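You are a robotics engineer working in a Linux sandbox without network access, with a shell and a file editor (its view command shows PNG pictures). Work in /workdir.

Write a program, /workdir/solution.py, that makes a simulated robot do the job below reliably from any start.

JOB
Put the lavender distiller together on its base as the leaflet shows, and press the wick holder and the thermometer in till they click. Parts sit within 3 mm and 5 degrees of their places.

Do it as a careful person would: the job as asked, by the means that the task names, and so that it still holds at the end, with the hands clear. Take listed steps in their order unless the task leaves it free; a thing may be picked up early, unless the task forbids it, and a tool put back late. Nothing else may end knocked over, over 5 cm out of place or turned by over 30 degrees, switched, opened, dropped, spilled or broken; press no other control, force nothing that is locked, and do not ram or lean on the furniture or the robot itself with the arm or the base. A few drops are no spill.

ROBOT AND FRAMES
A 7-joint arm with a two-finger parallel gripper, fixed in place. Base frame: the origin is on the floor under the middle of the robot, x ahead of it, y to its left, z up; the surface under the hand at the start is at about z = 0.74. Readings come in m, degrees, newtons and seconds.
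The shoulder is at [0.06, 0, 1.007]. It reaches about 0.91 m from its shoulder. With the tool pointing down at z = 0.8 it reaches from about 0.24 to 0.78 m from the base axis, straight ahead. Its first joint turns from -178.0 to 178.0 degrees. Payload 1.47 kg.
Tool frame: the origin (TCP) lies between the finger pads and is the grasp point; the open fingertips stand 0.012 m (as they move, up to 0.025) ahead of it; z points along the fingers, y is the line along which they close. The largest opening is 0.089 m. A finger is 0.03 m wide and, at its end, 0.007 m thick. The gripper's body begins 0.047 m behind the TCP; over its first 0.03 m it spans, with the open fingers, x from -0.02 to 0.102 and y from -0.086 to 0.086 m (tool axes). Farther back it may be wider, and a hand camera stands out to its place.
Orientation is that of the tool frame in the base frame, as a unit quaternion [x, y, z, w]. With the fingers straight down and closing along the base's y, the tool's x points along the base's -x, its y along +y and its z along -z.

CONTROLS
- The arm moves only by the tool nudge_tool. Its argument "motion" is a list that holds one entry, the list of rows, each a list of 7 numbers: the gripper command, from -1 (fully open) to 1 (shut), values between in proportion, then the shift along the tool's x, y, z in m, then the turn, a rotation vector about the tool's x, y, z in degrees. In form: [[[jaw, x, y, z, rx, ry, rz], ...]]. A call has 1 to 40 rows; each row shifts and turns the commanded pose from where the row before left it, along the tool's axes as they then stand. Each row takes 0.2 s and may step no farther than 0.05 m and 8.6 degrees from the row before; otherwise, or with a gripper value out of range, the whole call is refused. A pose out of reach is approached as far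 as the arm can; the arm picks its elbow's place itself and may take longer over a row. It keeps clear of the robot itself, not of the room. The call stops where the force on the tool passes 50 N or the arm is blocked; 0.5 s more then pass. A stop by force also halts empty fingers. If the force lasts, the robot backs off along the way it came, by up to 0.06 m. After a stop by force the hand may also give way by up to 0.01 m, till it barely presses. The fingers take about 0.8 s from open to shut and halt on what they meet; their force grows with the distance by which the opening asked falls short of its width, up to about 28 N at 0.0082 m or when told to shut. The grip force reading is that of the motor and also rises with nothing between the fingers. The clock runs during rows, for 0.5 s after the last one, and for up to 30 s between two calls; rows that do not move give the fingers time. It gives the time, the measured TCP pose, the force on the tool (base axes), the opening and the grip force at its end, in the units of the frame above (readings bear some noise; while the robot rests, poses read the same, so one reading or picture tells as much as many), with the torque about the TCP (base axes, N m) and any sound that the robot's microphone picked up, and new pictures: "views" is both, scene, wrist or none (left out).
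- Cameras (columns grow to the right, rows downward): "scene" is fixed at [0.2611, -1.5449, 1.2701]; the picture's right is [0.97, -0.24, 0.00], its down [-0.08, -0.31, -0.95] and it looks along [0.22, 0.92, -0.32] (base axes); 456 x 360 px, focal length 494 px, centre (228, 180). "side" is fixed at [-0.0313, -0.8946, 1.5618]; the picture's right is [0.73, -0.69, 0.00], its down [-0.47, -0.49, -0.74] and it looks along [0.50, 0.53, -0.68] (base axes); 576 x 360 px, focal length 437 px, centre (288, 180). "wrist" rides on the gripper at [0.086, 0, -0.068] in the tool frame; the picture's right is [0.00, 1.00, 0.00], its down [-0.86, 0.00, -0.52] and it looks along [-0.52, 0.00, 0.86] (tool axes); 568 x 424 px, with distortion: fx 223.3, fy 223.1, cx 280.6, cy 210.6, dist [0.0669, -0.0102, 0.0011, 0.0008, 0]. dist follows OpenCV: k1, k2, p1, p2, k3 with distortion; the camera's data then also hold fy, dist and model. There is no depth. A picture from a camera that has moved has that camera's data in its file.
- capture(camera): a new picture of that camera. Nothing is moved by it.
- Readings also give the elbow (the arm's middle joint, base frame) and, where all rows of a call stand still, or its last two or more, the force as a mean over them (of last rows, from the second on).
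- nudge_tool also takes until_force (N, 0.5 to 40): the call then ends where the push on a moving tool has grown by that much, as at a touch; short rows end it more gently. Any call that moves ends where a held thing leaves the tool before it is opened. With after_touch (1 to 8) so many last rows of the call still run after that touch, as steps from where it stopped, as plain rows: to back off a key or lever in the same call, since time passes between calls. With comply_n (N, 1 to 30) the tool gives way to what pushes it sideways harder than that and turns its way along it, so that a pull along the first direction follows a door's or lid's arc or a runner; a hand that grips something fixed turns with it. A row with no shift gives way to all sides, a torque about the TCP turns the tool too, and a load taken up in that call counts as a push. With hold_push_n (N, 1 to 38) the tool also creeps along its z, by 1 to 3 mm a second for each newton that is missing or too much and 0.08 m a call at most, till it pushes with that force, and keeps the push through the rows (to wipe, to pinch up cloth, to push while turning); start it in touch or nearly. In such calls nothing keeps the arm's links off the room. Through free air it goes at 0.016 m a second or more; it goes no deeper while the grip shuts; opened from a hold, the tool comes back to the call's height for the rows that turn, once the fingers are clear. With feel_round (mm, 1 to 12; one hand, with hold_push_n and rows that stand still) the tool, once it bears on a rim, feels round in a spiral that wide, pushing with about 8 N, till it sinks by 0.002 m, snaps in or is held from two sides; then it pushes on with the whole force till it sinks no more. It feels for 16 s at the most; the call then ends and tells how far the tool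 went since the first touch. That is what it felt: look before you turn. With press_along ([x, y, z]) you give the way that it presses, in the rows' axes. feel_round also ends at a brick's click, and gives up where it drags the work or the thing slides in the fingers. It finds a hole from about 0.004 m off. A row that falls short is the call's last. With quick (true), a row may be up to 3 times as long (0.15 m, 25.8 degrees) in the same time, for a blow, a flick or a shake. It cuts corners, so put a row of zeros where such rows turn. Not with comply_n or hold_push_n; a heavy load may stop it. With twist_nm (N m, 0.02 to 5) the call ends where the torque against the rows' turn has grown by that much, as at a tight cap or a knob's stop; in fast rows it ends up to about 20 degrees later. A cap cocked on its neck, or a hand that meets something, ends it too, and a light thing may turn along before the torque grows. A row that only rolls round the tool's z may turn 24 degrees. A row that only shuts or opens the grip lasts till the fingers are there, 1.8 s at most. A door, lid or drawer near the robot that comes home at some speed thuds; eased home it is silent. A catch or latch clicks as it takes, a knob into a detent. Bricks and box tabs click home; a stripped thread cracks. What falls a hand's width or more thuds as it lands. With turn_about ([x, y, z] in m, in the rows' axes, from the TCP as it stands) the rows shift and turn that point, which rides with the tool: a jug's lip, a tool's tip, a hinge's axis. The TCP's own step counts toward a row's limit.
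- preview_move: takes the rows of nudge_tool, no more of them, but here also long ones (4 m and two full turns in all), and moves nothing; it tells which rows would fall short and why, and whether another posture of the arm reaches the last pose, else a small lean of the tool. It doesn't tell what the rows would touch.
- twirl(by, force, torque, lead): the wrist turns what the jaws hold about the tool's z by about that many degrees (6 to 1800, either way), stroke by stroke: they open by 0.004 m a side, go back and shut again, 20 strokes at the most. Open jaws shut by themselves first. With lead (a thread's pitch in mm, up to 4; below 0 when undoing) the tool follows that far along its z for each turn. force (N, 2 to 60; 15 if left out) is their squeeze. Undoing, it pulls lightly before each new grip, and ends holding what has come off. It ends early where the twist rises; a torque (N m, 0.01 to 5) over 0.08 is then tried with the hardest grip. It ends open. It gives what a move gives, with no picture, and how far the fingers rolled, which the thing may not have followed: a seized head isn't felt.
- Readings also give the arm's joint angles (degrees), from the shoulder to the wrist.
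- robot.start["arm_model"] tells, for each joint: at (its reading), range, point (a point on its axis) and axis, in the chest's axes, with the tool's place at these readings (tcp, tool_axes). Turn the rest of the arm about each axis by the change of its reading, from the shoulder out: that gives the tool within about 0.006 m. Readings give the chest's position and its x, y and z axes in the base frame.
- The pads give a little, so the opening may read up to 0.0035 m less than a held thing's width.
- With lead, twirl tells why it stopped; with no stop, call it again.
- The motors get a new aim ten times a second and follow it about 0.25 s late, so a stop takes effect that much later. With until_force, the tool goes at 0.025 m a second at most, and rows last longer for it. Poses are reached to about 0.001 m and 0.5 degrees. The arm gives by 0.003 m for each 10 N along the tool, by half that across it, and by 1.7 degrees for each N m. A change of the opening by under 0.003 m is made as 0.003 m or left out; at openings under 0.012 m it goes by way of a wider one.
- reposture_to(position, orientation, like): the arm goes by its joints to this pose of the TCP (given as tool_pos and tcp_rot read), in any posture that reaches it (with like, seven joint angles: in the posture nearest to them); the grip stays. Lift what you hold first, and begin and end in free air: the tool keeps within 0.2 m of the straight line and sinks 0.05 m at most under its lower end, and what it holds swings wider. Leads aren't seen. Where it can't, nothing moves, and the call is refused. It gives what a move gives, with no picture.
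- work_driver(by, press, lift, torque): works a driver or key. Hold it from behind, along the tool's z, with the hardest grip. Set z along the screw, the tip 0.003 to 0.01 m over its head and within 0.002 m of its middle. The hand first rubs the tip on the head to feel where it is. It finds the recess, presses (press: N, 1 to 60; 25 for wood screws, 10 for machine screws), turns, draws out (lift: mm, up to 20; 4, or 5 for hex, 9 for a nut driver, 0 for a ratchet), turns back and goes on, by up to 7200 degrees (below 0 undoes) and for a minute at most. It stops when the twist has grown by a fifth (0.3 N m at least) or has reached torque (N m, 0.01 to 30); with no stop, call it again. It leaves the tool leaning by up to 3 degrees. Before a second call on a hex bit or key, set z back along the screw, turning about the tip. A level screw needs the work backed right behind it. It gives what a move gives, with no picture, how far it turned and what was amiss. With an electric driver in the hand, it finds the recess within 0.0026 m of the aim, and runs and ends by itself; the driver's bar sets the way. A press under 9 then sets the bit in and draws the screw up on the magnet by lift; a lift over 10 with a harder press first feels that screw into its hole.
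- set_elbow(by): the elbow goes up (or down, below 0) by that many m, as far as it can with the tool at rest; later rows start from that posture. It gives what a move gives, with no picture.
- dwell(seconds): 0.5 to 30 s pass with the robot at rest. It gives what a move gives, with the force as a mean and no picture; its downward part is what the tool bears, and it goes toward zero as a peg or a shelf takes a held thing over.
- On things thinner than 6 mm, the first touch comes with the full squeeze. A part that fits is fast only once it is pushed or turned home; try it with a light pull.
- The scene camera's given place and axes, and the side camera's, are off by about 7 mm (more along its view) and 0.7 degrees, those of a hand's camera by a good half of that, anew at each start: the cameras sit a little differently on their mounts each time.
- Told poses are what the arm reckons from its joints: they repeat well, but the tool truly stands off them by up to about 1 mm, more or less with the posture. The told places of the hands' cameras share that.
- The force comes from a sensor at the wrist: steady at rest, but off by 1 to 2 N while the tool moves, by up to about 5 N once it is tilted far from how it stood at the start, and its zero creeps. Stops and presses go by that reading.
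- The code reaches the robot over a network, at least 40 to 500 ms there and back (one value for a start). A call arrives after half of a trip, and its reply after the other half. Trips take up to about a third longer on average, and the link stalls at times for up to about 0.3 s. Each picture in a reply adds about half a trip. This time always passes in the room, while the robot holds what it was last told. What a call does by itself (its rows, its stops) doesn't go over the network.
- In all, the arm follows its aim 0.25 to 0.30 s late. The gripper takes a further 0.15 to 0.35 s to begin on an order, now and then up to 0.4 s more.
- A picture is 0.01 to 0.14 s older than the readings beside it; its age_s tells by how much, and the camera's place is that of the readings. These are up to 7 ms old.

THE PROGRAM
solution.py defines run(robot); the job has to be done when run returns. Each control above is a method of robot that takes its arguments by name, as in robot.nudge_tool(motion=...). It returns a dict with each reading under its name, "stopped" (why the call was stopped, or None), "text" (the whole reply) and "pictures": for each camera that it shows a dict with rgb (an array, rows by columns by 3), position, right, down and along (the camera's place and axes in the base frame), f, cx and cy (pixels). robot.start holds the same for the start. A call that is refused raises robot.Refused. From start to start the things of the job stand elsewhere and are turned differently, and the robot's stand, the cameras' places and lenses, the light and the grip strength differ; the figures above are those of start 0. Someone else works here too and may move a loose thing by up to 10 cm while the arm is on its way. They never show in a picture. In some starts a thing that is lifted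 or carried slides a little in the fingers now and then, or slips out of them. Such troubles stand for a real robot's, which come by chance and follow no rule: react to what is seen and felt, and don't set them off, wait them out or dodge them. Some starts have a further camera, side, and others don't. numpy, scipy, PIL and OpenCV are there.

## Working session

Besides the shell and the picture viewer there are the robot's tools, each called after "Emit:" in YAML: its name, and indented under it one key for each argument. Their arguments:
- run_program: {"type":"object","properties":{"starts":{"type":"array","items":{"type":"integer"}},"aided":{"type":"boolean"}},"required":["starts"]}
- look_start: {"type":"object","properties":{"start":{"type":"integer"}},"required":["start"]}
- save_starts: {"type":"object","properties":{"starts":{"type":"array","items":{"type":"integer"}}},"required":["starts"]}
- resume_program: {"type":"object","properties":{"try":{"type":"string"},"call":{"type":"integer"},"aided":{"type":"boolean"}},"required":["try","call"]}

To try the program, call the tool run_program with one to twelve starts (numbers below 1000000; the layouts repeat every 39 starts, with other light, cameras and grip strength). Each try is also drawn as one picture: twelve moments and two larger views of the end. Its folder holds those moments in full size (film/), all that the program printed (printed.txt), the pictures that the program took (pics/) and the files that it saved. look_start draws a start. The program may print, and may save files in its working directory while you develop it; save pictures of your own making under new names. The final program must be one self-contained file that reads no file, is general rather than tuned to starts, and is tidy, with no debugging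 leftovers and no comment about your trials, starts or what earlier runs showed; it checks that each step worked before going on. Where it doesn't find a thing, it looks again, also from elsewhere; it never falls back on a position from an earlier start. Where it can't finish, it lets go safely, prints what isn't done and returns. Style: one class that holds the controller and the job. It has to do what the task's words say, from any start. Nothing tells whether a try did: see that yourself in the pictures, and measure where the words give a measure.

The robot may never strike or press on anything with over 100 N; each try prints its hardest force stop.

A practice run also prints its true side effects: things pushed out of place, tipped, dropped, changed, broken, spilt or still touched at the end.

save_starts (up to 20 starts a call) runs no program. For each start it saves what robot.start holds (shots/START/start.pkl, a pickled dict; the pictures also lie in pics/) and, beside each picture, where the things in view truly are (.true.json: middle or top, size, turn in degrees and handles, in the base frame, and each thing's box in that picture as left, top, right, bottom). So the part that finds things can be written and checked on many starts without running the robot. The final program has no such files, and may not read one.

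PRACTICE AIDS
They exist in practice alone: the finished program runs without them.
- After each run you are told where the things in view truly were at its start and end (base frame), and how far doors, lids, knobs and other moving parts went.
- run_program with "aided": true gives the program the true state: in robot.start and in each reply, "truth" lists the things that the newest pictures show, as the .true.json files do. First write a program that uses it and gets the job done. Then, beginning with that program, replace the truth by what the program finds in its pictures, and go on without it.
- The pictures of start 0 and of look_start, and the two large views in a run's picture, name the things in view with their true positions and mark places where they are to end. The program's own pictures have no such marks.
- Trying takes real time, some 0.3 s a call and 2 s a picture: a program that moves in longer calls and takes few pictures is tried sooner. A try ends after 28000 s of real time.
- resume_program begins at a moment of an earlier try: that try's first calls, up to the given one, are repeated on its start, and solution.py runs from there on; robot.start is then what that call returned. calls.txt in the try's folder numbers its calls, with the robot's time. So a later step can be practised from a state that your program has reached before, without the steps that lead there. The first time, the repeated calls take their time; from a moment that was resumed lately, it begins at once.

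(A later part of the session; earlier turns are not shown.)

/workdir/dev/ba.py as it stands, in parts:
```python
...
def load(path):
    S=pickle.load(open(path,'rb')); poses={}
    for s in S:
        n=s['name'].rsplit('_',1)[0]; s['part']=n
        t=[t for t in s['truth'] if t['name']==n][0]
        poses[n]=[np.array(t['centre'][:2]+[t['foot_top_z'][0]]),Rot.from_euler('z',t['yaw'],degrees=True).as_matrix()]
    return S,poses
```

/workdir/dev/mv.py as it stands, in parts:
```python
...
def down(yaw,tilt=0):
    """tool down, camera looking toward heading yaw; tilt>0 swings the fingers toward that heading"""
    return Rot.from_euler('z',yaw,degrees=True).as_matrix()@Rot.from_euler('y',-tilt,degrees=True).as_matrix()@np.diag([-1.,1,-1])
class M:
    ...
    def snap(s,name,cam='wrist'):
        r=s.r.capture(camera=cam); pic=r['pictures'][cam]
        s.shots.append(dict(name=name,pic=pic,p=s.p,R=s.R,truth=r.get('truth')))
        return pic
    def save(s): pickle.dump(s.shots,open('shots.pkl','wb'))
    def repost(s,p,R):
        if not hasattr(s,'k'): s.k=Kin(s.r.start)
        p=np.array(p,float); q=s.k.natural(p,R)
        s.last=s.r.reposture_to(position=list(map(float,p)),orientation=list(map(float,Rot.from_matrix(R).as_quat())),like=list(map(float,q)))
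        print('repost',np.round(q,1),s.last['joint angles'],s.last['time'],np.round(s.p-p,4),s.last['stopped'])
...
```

View /workdir/pics/sec.png

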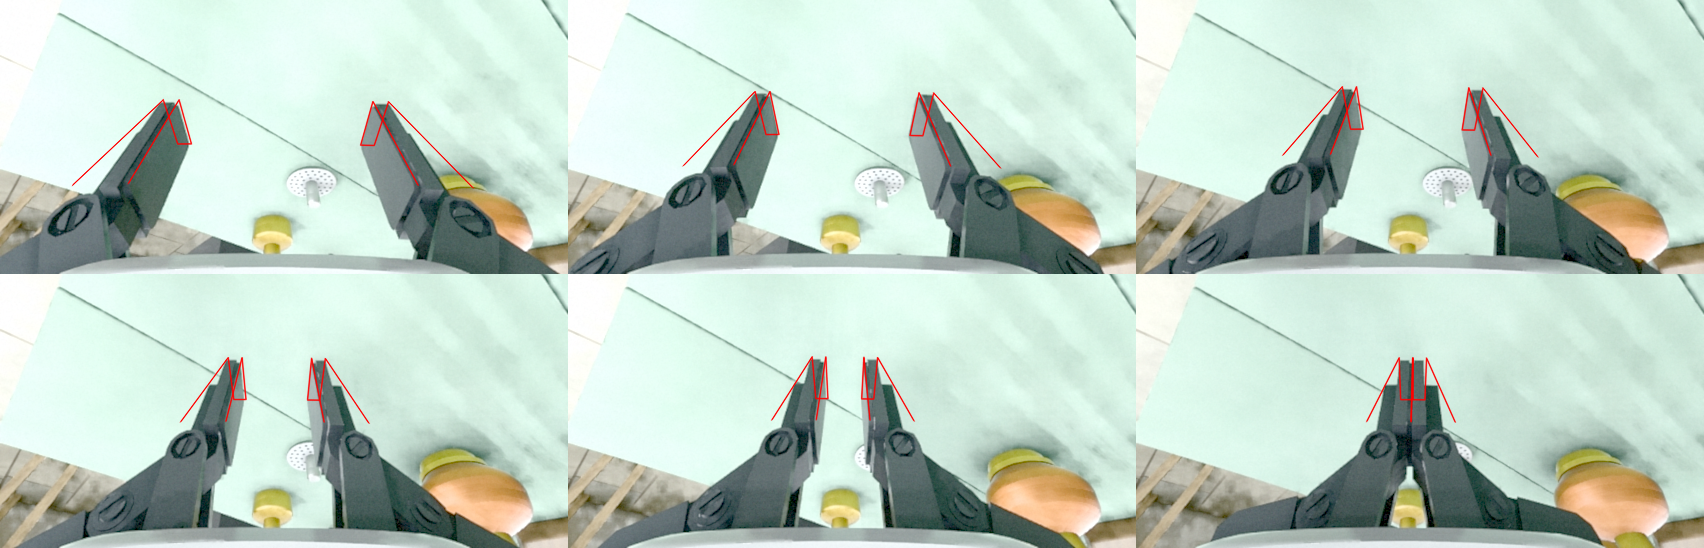

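```bash
cd /workdir
cat > dev/e1.py <<'E'
import time
def run(robot):
    m=M(robot); t0=time.time()
    T={t['name']:t for t in robot.start['truth']}
    s=T['thermometer']['yaw']+90
    for r,z,tilt,azs in ((.42,1.13,12,(-60,-30,0,30,60)),(.55,1.10,28,(45,15,-15,-45))):
        for a in azs:
            az=s+a; p=np.array([.06+r*np.cos(np.radians(az)),r*np.sin(np.radians(az)),z])
            m.repost(p,down(az+180,-tilt)); m.snap('s')
    m.save()
    R=down(az+180,-28); cmd=p
    for d in ([0,0,-.1],[.003,0,0],[0,.001,0],[0,0,.02],[-.05,.05,0]):
        d=np.array(d);n=int(np.ceil(np.linalg.norm(d)/.03)); cmd=cmd+d
        m.last=robot.nudge_tool(motion=[[[-1,*(R.T@d/n).tolist(),0,0,0]]*n]); e=m.p-cmd
        m.last=robot.nudge_tool(motion=[[[-1,0,0,0,0,0,0]]*2]); print((e*1e3).round(1),((m.p-cmd)*1e3).round(1),Rot.from_matrix(R.T@m.R).as_rotvec(degrees=True).round(2))
    print('real',time.time()-t0)
E
cat dev/kin.py dev/mv.py dev/e1.py | sed "s/^        print('repost.*//" > solution.py
```

```text
(no output)
```

Emit:
run_program:
  starts: [1,4,8]
  aided: true

```text
start 1: the program ran to its end; ended at 41 s after 28 calls; force stops 0; side effects: none; picture: runs/009_start1/film.png
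truly, at the start (base frame, m): distiller base middle [0.501, 0.48, 0.776], turned 44.0 degrees; spirit burner middle [0.255, 0.488, 0.754], turned -60.0 degrees; oil flask middle [0.453, 0.123, 0.768], turned 54.0 degrees; small funnel middle [0.543, 0.161, 0.755], turned 167.0 degrees; cooler stand middle [0.768, 0.234, 0.791], turned -76.0 degrees; copper pot middle [0.37, 0.621, 0.782], turned -130.0 degrees; sieve plate middle [0.24, 0.766, 0.75], turned -85.0 degrees; copper column middle [0.291, 0.241, 0.776], turned -147.0 degrees; lavender basket middle [0.2, 0.349, 0.768], turned 20.0 degrees; onion helmet middle [0.148, 0.536, 0.775], turned -73.0 degrees; cooling bucket middle [0.602, 0.267, 0.779], turned -130.0 degrees; copper worm middle [0.354, 0.392, 0.766], turned 136.0 degrees; bucket lid middle [0.653, 0.079, 0.751], turned -41.0 degrees; swan neck middle [0.573, -0.014, 0.8], turned -45.0 degrees; wick holder middle [0.329, 0.457, 0.749], turned 148.0 degrees; thermometer middle [0.403, 0.205, 0.776], turned -45.0 degrees
truly, at the end (base frame, m): distiller base middle [0.501, 0.48, 0.776], turned 44.0 degrees; spirit burner middle [0.255, 0.488, 0.754], turned -60.0 degrees; oil flask middle [0.453, 0.123, 0.768], turned 54.0 degrees; small funnel middle [0.543, 0.161, 0.755], turned 167.0 degrees; cooler stand middle [0.768, 0.234, 0.791], turned -76.0 degrees; copper pot middle [0.37, 0.621, 0.782], turned -130.0 degrees; sieve plate middle [0.24, 0.766, 0.75], turned -85.0 degrees; copper column middle [0.291, 0.241, 0.776], turned -147.0 degrees; lavender basket middle [0.2, 0.349, 0.768], turned 20.0 degrees; onion helmet middle [0.148, 0.536, 0.775], turned -73.0 degrees; cooling bucket middle [0.602, 0.267, 0.779], turned -130.0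 degrees; copper worm middle [0.354, 0.392, 0.766], turned 136.0 degrees; bucket lid middle [0.653, 0.079, 0.751], turned -41.0 degrees; swan neck middle [0.573, -0.014, 0.8], turned -45.0 degrees; wick holder middle [0.329, 0.457, 0.749], turned 148.0 degrees; thermometer middle [0.403, 0.205, 0.776], turned -45.0 degrees
[-0.  -0.4 -0.2] [-0.  -0.2 -0.1] [ 0.08 -0.12  0.14]
[ 0.3  0.2 -0.2] [ 0.2  0.2 -0.1] [ 0.08 -0.12  0.14]
[ 0.6  0.1 -0.1] [ 0.5 -0.1 -0.1] [ 0.08 -0.12  0.14]
[-0.5  0.2  0.1] [-0.3  0.2  0.2] [ 0.08 -0.12  0.14]
[-0.  -0.  -0.1] [0.4 0.1 0. ] [ 0.08 -0.12  0.14]
real 21.18662428855896

start 4: the program ran to its end; ended at 33 s after 28 calls; force stops 0; side effects: none; picture: runs/009_start4/film.png
truly, at the start (base frame, m): distiller base middle [0.432, 0.389, 0.776], turned -38.0 degrees; spirit burner middle [0.254, 0.26, 0.754], turned 144.0 degrees; oil flask middle [0.418, 0.075, 0.768], turned -140.0 degrees; small funnel middle [0.211, 0.609, 0.755], turned -96.0 degrees; cooler stand middle [0.747, 0.196, 0.791], turned -119.0 degrees; copper pot middle [0.32, 0.672, 0.782], turned -56.0 degrees; sieve plate middle [0.199, 0.448, 0.75], turned -159.0 degrees; copper column middle [0.522, 0.533, 0.776], turned 18.0 degrees; lavender basket middle [0.238, 0.371, 0.768], turned -18.0 degrees; onion helmet middle [0.105, 0.709, 0.775], turned 16.0 degrees; cooling bucket middle [0.542, 0.132, 0.779], turned -25.0 degrees; copper worm middle [0.633, 0.281, 0.797], turned 54.0 degrees; bucket lid middle [0.727, 0.032, 0.751], turned -155.0 degrees; swan neck middle [0.573, -0.014, 0.8], turned -45.0 degrees; wick holder middle [0.087, 0.513, 0.749], turned 78.0 degrees; thermometer middle [0.403, 0.205, 0.776], turned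 -45.0 degrees
truly, at the end (base frame, m): distiller base middle [0.432, 0.389, 0.776], turned -38.0 degrees; spirit burner middle [0.254, 0.26, 0.754], turned 144.0 degrees; oil flask middle [0.418, 0.075, 0.768], turned -140.0 degrees; small funnel middle [0.211, 0.609, 0.755], turned -96.0 degrees; cooler stand middle [0.747, 0.196, 0.791], turned -119.0 degrees; copper pot middle [0.32, 0.672, 0.782], turned -56.0 degrees; sieve plate middle [0.199, 0.448, 0.75], turned -159.0 degrees; copper column middle [0.522, 0.533, 0.776], turned 18.0 degrees; lavender basket middle [0.238, 0.371, 0.768], turned -18.0 degrees; onion helmet middle [0.105, 0.709, 0.775], turned 16.0 degrees; cooling bucket middle [0.542, 0.132, 0.779], turned -25.0 degrees; copper worm middle [0.633, 0.281, 0.797], turned 54.0 degrees; bucket lid middle [0.727, 0.032, 0.751], turned -155.0 degrees; swan neck middle [0.573, -0.014, 0.8], turned -45.0 degrees; wick holder middle [0.087, 0.513, 0.749], turned 78.0 degrees; thermometer middle [0.403, 0.205, 0.776], turned -45.0 degrees
[-0.   0.3  0.2] [-0.   0.4  0.3] [-0.22  0.13 -0.06]
[ 0.2 -0.1 -0.2] [ 0.1 -0.   0. ] [-0.22  0.13 -0.06]
[0.8 0.  0.4] [ 0.7 -0.2  0.4] [-0.22  0.13 -0.06]
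[-0.   0.2  0.6] [-0.   0.2  0.2] [-0.22  0.13 -0.06]
[-0.1 -0.1 -0.8] [-0.   0.2 -0.1] [-0.22  0.13 -0.06]
real 18.35322093963623

start 8: the program ran to its end; ended at 32 s after 28 calls; force stops 0; side effects: none; picture: runs/009_start8/film.png
truly, at the start (base frame, m): distiller base middle [0.526, 0.3, 0.776], turned -43.0 degrees; spirit burner middle [0.251, 0.309, 0.754], turned 42.0 degrees; oil flask middle [0.539, 0.019, 0.768], turned -130.0 degrees; small funnel middle [0.303, 0.356, 0.755], turned -16.0 degrees; cooler stand middle [0.827, 0.073, 0.791], turned -59.0 degrees; copper pot middle [0.374, 0.51, 0.782], turned -16.0 degrees; sieve plate middle [0.345, 0.157, 0.75], turned -168.0 degrees; copper column middle [0.274, 0.434, 0.776], turned 48.0 degrees; lavender basket middle [0.159, 0.441, 0.768], turned 14.0 degrees; onion helmet middle [0.247, 0.641, 0.775], turned 89.0 degrees; cooling bucket middle [0.659, 0.135, 0.779], turned -45.0 degrees; copper worm middle [0.435, 0.173, 0.798], turned -45.0 degrees; bucket lid middle [0.772, -0.053, 0.751], turned -29.0 degrees; swan neck middle [0.644, -0.085, 0.8], turned -45.0 degrees; wick holder middle [0.569, 0.409, 0.749], turned -72.0 degrees; thermometer middle [0.474, 0.134, 0.776], turned -45.0 degrees
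truly, at the end (base frame, m): distiller base middle [0.526, 0.3, 0.776], turned -43.0 degrees; spirit burner middle [0.251, 0.309, 0.754], turned 42.0 degrees; oil flask middle [0.539, 0.019, 0.768], turned -130.0 degrees; small funnel middle [0.303, 0.356, 0.755], turned -16.0 degrees; cooler stand middle [0.827, 0.073, 0.791], turned -59.0 degrees; copper pot middle [0.374, 0.51, 0.782], turned -16.0 degrees; sieve plate middle [0.345, 0.157, 0.75], turned -168.0 degrees; copper column middle [0.274, 0.434, 0.776], turned 48.0 degrees; lavender basket middle [0.159, 0.441, 0.768], turned 14.0 degrees; onion helmet middle [0.247, 0.641, 0.775], turned 89.0 degrees; cooling bucket middle [0.659, 0.135, 0.779], turned -45.0 degrees; copper worm middle [0.435, 0.173, 0.798], turned -45.0 degrees; bucket lid middle [0.772, -0.053, 0.751], turned -29.0 degrees; swan neck middle [0.644, -0.085, 0.8], turned -45.0 degrees; wick holder middle [0.569, 0.409, 0.749], turned -72.0 degrees; thermometer middle [0.474, 0.134, 0.776], turned -45.0 degrees
[0.1 0.4 0.2] [0.1 0.5 0.3] [ 0.06 -0.09 -0.22]
[0.5 0.2 0.5] [0.3 0.2 0.5] [ 0.06 -0.09 -0.22]
[0.4 0.1 0.1] [0.4 0.1 0.1] [ 0.06 -0.09 -0.22]
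[0.1 0.4 0. ] [0.3 0.4 0. ] [ 0.06 -0.09 -0.22]
[ 0.3 -0.  -0.4] [ 0.4  0.1 -0.2] [ 0.03  0.02 -0.11]
real 18.19813823699951
```

Emit:
run_program:
  starts: [22,38,12,16,19]
  aided: true

```text
start 22: the program ran to its end; ended at 34 s after 28 calls; force stops 0; side effects: none; picture: runs/010_start22/film.png
truly, at the start (base frame, m): distiller base middle [0.653, -0.122, 0.776], turned 2.0 degrees; spirit burner middle [0.325, -0.276, 0.754], turned 42.0 degrees; oil flask middle [0.381, -0.601, 0.768], turned -61.0 degrees; small funnel middle [0.388, 0.069, 0.755], turned -120.0 degrees; cooler stand middle [0.619, -0.309, 0.791], turned 113.0 degrees; copper pot middle [0.706, 0.053, 0.782], turned -70.0 degrees; sieve plate middle [0.338, 0.177, 0.75], turned -73.0 degrees; copper column middle [0.547, 0.248, 0.776], turned 91.0 degrees; lavender basket middle [0.527, 0.07, 0.768], turned -71.0 degrees; onion helmet middle [0.52, 0.371, 0.775], turned 125.0 degrees; cooling bucket middle [0.426, -0.266, 0.779], turned 17.0 degrees; copper worm middle [0.473, -0.063, 0.767], turned -82.0 degrees; bucket lid middle [0.505, -0.539, 0.751], turned 36.0 degrees; swan neck middle [0.345, -0.465, 0.8], turned -90.0 degrees; wick holder middle [0.332, 0.26, 0.749], turned -179.0 degrees; thermometer middle [0.38, -0.19, 0.776], turned -90.0 degrees
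truly, at the end (base frame, m): distiller base middle [0.653, -0.122, 0.776], turned 2.0 degrees; spirit burner middle [0.325, -0.276, 0.754], turned 42.0 degrees; oil flask middle [0.381, -0.601, 0.768], turned -61.0 degrees; small funnel middle [0.388, 0.069, 0.755], turned -120.0 degrees; cooler stand middle [0.619, -0.309, 0.791], turned 113.0 degrees; copper pot middle [0.706, 0.053, 0.782], turned -70.0 degrees; sieve plate middle [0.338, 0.177, 0.75], turned -73.0 degrees; copper column middle [0.547, 0.248, 0.776], turned 91.0 degrees; lavender basket middle [0.527, 0.07, 0.768], turned -71.0 degrees; onion helmet middle [0.52, 0.371, 0.775], turned 125.0 degrees; cooling bucket middle [0.426, -0.266, 0.779], turned 17.0 degrees; copper worm middle [0.473, -0.063, 0.767], turned -82.0 degrees; bucket lid middle [0.505, -0.539, 0.751], turned 36.0 degrees; swan neck middle [0.345, -0.465, 0.8], turned -90.0 degrees; wick holder middle [0.332, 0.26, 0.749], turned -179.0 degrees; thermometer middle [0.38, -0.19, 0.776], turned -90.0 degrees
[ 0.1  0.2 -0.2] [ 0.2  0.3 -0.2] [0.03 0.02 0.21]
[-0.   0.1 -0.3] [-0.2  0.  -0.3] [0.03 0.02 0.21]
[0.4 0.2 0. ] [0.3 0.1 0. ] [0.03 0.02 0.21]
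[-0.   0.3 -0.3] [ 0.1  0.2 -0.1] [0.03 0.02 0.21]
[-0.2  0.  -0.3] [ 0.3 -0.3 -0.1] [0.03 0.02 0.21]
real 21.69893741607666

start 38: the program ran to its end; ended at 39 s after 28 calls; force stops 0; side effects: none; picture: runs/010_start38/film.png
truly, at the start (base frame, m): distiller base middle [0.494, 0.42, 0.776], turned -38.0 degrees; spirit burner middle [0.218, 0.407, 0.754], turned 143.0 degrees; oil flask middle [0.415, 0.132, 0.768], turned 162.0 degrees; small funnel middle [0.342, 0.326, 0.751], turned -56.0 degrees; cooler stand middle [0.715, 0.199, 0.791], turned -119.0 degrees; copper pot middle [0.286, 0.637, 0.782], turned 136.0 degrees; sieve plate middle [0.191, 0.317, 0.75], turned 11.0 degrees; copper column middle [0.12, 0.441, 0.776], turned -147.0 degrees; lavender basket middle [0.144, 0.598, 0.768], turned 28.0 degrees; onion helmet middle [0.191, 0.762, 0.775], turned -137.0 degrees; cooling bucket middle [0.534, 0.157, 0.779], turned -42.0 degrees; copper worm middle [0.261, 0.483, 0.797], turned 130.0 degrees; bucket lid middle [0.75, 0.043, 0.751], turned 147.0 degrees; swan neck middle [0.573, -0.014, 0.8], turned -45.0 degrees; wick holder middle [0.031, 0.508, 0.749], turned -94.0 degrees; thermometer middle [0.403, 0.205, 0.776], turned -45.0 degrees
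truly, at the end (base frame, m): distiller base middle [0.494, 0.42, 0.776], turned -38.0 degrees; spirit burner middle [0.218, 0.407, 0.754], turned 143.0 degrees; oil flask middle [0.415, 0.132, 0.768], turned 162.0 degrees; small funnel middle [0.342, 0.326, 0.751], turned -56.0 degrees; cooler stand middle [0.715, 0.199, 0.791], turned -119.0 degrees; copper pot middle [0.286, 0.637, 0.782], turned 136.0 degrees; sieve plate middle [0.191, 0.317, 0.75], turned 11.0 degrees; copper column middle [0.12, 0.441, 0.776], turned -147.0 degrees; lavender basket middle [0.144, 0.598, 0.768], turned 28.0 degrees; onion helmet middle [0.191, 0.762, 0.775], turned -137.0 degrees; cooling bucket middle [0.534, 0.157, 0.779], turned -42.0 degrees; copper worm middle [0.261, 0.483, 0.797], turned 130.0 degrees; bucket lid middle [0.75, 0.043, 0.751], turned 147.0 degrees; swan neck middle [0.573, -0.014, 0.8], turned -45.0 degrees; wick holder middle [0.031, 0.508, 0.749], turned -94.0 degrees; thermometer middle [0.403, 0.205, 0.776], turned -45.0 degrees
[-0.2 -0.3  0. ] [-0.1 -0.2 -0.1] [-0.11  0.02 -0.03]
[-0.2  0.5 -0.2] [-0.2  0.3 -0.1] [-0.11  0.02 -0.03]
[-0.2 -0.7 -0.2] [-0.2 -0.7 -0.2] [-0.11  0.02 -0.03]
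[0.2 0.5 0. ] [ 0.1 -0.4  0. ] [-0.11  0.02 -0.03]
[-0.4 -0.  -0.3] [ 0.1 -0.4  0.3] [-0.11  0.02 -0.03]
real 23.04216980934143

start 12: the program ran to its end; ended at 32 s after 28 calls; force stops 0; side effects: none; picture: runs/010_start12/film.png
truly, at the start (base frame, m): distiller base middle [0.566, 0.459, 0.776], turned 45.0 degrees; spirit burner middle [0.326, 0.4, 0.754], turned 128.0 degrees; oil flask middle [0.878, 0.142, 0.768], turned 7.0 degrees; small funnel middle [0.261, 0.314, 0.755], turned 8.0 degrees; cooler stand middle [0.72, 0.32, 0.791], turned 114.0 degrees; copper pot middle [0.405, 0.598, 0.782], turned -56.0 degrees; sieve plate middle [0.282, 0.531, 0.75], turned -3.0 degrees; copper column middle [0.374, 0.457, 0.776], turned 121.0 degrees; lavender basket middle [0.163, 0.568, 0.768], turned 123.0 degrees; onion helmet middle [0.343, 0.736, 0.775], turned 174.0 degrees; cooling bucket middle [0.613, 0.165, 0.779], turned -125.0 degrees; copper worm middle [0.477, 0.128, 0.797], turned -26.0 degrees; bucket lid middle [0.745, 0.056, 0.751], turned 116.0 degrees; swan neck middle [0.644, -0.014, 0.8], turned -45.0 degrees; wick holder middle [0.252, 0.463, 0.749], turned 22.0 degrees; thermometer middle [0.474, 0.205, 0.776], turned -45.0 degrees
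truly, at the end (base frame, m): distiller base middle [0.566, 0.459, 0.776], turned 45.0 degrees; spirit burner middle [0.326, 0.4, 0.754], turned 128.0 degrees; oil flask middle [0.878, 0.142, 0.768], turned 7.0 degrees; small funnel middle [0.261, 0.314, 0.755], turned 8.0 degrees; cooler stand middle [0.72, 0.32, 0.791], turned 114.0 degrees; copper pot middle [0.405, 0.598, 0.782], turned -56.0 degrees; sieve plate middle [0.282, 0.531, 0.75], turned -3.0 degrees; copper column middle [0.374, 0.457, 0.776], turned 121.0 degrees; lavender basket middle [0.163, 0.568, 0.768], turned 123.0 degrees; onion helmet middle [0.343, 0.736, 0.775], turned 174.0 degrees; cooling bucket middle [0.613, 0.165, 0.779], turned -125.0 degrees; copper worm middle [0.477, 0.128, 0.797], turned -26.0 degrees; bucket lid middle [0.745, 0.056, 0.751], turned 116.0 degrees; swan neck middle [0.644, -0.014, 0.8], turned -45.0 degrees; thermometer middle [0.474, 0.205, 0.776], turned -45.0 degrees
[0.1 0.4 0. ] [0.1 0.5 0.1] [ 0.17 -0.12 -0.19]
[-0.  -0.4  0. ] [-0.2 -0.3  0. ] [ 0.17 -0.12 -0.19]
[0.4 0.6 0. ] [0.3 0.4 0.1] [ 0.17 -0.09 -0.19]
[-0.1  0.5  0. ] [0.1 0.5 0. ] [ 0.17 -0.09 -0.19]
[-0.5  0.5 -0.6] [-0.2  0.1  0.2] [-0.03  0.13  0.11]
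real 21.142147541046143

start 16: the program ran to its end; ended at 30 s after 28 calls; force stops 0; side effects: none; picture: runs/010_start16/film.png
truly, at the start (base frame, m): distiller base middle [0.525, -0.095, 0.776], turned -87.0 degrees; spirit burner middle [0.361, 0.174, 0.754], turned -144.0 degrees; oil flask middle [0.311, -0.149, 0.768], turned -156.0 degrees; small funnel middle [0.32, 0.021, 0.755], turned 47.0 degrees; cooler stand middle [0.443, -0.538, 0.791], turned -122.0 degrees; copper pot middle [0.558, 0.141, 0.782], turned -92.0 degrees; sieve plate middle [0.356, 0.093, 0.75], turned -6.0 degrees; copper column middle [0.447, 0.122, 0.776], turned 15.0 degrees; lavender basket middle [0.724, -0.055, 0.768], turned -107.0 degrees; onion helmet middle [0.582, 0.31, 0.775], turned -18.0 degrees; cooling bucket middle [0.478, -0.343, 0.779], turned 100.0 degrees; copper worm middle [0.38, -0.135, 0.798], turned -90.0 degrees; bucket lid middle [0.608, -0.414, 0.751], turned 7.0 degrees; swan neck middle [0.345, -0.465, 0.8], turned -90.0 degrees; wick holder middle [0.646, -0.053, 0.749], turned 169.0 degrees; thermometer middle [0.38, -0.19, 0.776], turned -90.0 degrees
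truly, at the end (base frame, m): distiller base middle [0.525, -0.095, 0.776], turned -87.0 degrees; spirit burner middle [0.361, 0.174, 0.754], turned -144.0 degrees; oil flask middle [0.311, -0.149, 0.768], turned -156.0 degrees; small funnel middle [0.32, 0.021, 0.755], turned 47.0 degrees; cooler stand middle [0.443, -0.538, 0.791], turned -122.0 degrees; copper pot middle [0.558, 0.141, 0.782], turned -92.0 degrees; sieve plate middle [0.356, 0.093, 0.75], turned -6.0 degrees; copper column middle [0.447, 0.122, 0.776], turned 15.0 degrees; lavender basket middle [0.724, -0.055, 0.768], turned -107.0 degrees; onion helmet middle [0.582, 0.31, 0.775], turned -18.0 degrees; cooling bucket middle [0.478, -0.343, 0.779], turned 100.0 degrees; copper worm middle [0.38, -0.135, 0.798], turned -90.0 degrees; bucket lid middle [0.608, -0.414, 0.751], turned 7.0 degrees; swan neck middle [0.345, -0.465, 0.8], turned -90.0 degrees; wick holder middle [0.646, -0.053, 0.749], turned 169.0 degrees; thermometer middle [0.38, -0.19, 0.776], turned -90.0 degrees
[ 0.4 -0.1  0.4] [ 0.3 -0.5  0.5] [ 0.02  0.07 -0.16]
[-0.3 -0.2  0.4] [ 0.4 -0.5  0.5] [ 0.02  0.07 -0.16]
[-0.  -0.2  0.7] [-0.  -0.3  0.5] [ 0.02  0.07 -0.16]
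[ 0.1 -0.1 -0.6] [ 0.1 -0.1  0.4] [ 0.02  0.07 -0.16]
[-0.1  0.6 -0.4] [ 0.3  0.1 -0.1] [ 0.02  0.07 -0.16]
real 20.1208815574646

start 19: the program ran to its end; ended at 31 s after 28 calls; force stops 0; side effects: none; picture: runs/010_start19/film.png
truly, at the start (base frame, m): distiller base middle [0.625, 0.4, 0.776], turned 42.0 degrees; spirit burner middle [0.53, 0.496, 0.754], turned -174.0 degrees; oil flask middle [0.53, 0.068, 0.768], turned -98.0 degrees; small funnel middle [0.329, 0.258, 0.755], turned 57.0 degrees; cooler stand middle [0.719, 0.241, 0.791], turned -21.0 degrees; copper pot middle [0.401, 0.515, 0.782], turned -46.0 degrees; sieve plate middle [0.301, 0.684, 0.75], turned -166.0 degrees; copper column middle [0.345, 0.409, 0.776], turned 146.0 degrees; lavender basket middle [0.204, 0.424, 0.768], turned 19.0 degrees; onion helmet middle [0.257, 0.563, 0.775], turned -58.0 degrees; cooling bucket middle [0.594, 0.131, 0.779], turned 44.0 degrees; copper worm middle [0.279, 0.329, 0.797], turned -23.0 degrees; bucket lid middle [0.825, 0.135, 0.751], turned -66.0 degrees; swan neck middle [0.679, -0.049, 0.8], turned -45.0 degrees; wick holder middle [0.577, 0.01, 0.749], turned -85.0 degrees; thermometer middle [0.509, 0.17, 0.776], turned -45.0 degrees
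truly, at the end (base frame, m): distiller base middle [0.625, 0.4, 0.776], turned 42.0 degrees; spirit burner middle [0.53, 0.496, 0.754], turned -174.0 degrees; oil flask middle [0.53, 0.068, 0.768], turned -98.0 degrees; small funnel middle [0.329, 0.258, 0.755], turned 57.0 degrees; cooler stand middle [0.719, 0.241, 0.791], turned -21.0 degrees; copper pot middle [0.401, 0.515, 0.782], turned -46.0 degrees; sieve plate middle [0.301, 0.684, 0.75], turned -166.0 degrees; copper column middle [0.345, 0.409, 0.776], turned 146.0 degrees; lavender basket middle [0.204, 0.424, 0.768], turned 19.0 degrees; onion helmet middle [0.257, 0.563, 0.775], turned -58.0 degrees; cooling bucket middle [0.594, 0.131, 0.779], turned 44.0 degrees; copper worm middle [0.279, 0.329, 0.797], turned -23.0 degrees; bucket lid middle [0.825, 0.135, 0.751], turned -66.0 degrees; swan neck middle [0.679, -0.049, 0.8], turned -45.0 degrees; wick holder middle [0.577, 0.01, 0.749], turned -85.0 degrees; thermometer middle [0.509, 0.17, 0.776], turned -45.0 degrees
[-0.2 -0.1  0.1] [ 0.5  0.1 -0.1] [-0.06 -0.23 -0.25]
[ 0.1 -0.1  0.1] [-0.  -0.1  0. ] [-0.06 -0.23 -0.25]
[0.1 0.1 0.1] [ 0.1 -0.1  0.1] [-0.06 -0.23 -0.25]
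[ 0.1 -0.2  0.5] [-0.  -0.2  0.1] [-0.06 -0.23 -0.25]
[-0.3 -0.4 -0.3] [-0.2 -0.4 -0.1] [-0.22 -0.12 -0.06]
real 20.48692536354065
```

```bash
cd /workdir; ls runs; python3 -c "
import cv2,pickle,numpy as np
S=pickle.load(open('runs/009_start1/shots.pkl','rb'))
ims=[s['pic']['rgb'][...,::-1] for s in S]
cv2.imwrite('pics/sheet.png',np.vstack([np.hstack(ims[i*3:i*3+3]) for i in range(3)]))
"
```

```text
002_start1
004_start0
005_start0
006_start0
007_start39
008_start0
009_start1
009_start4
009_start8
010_start12
010_start16
010_start19
010_start22
010_start38
```

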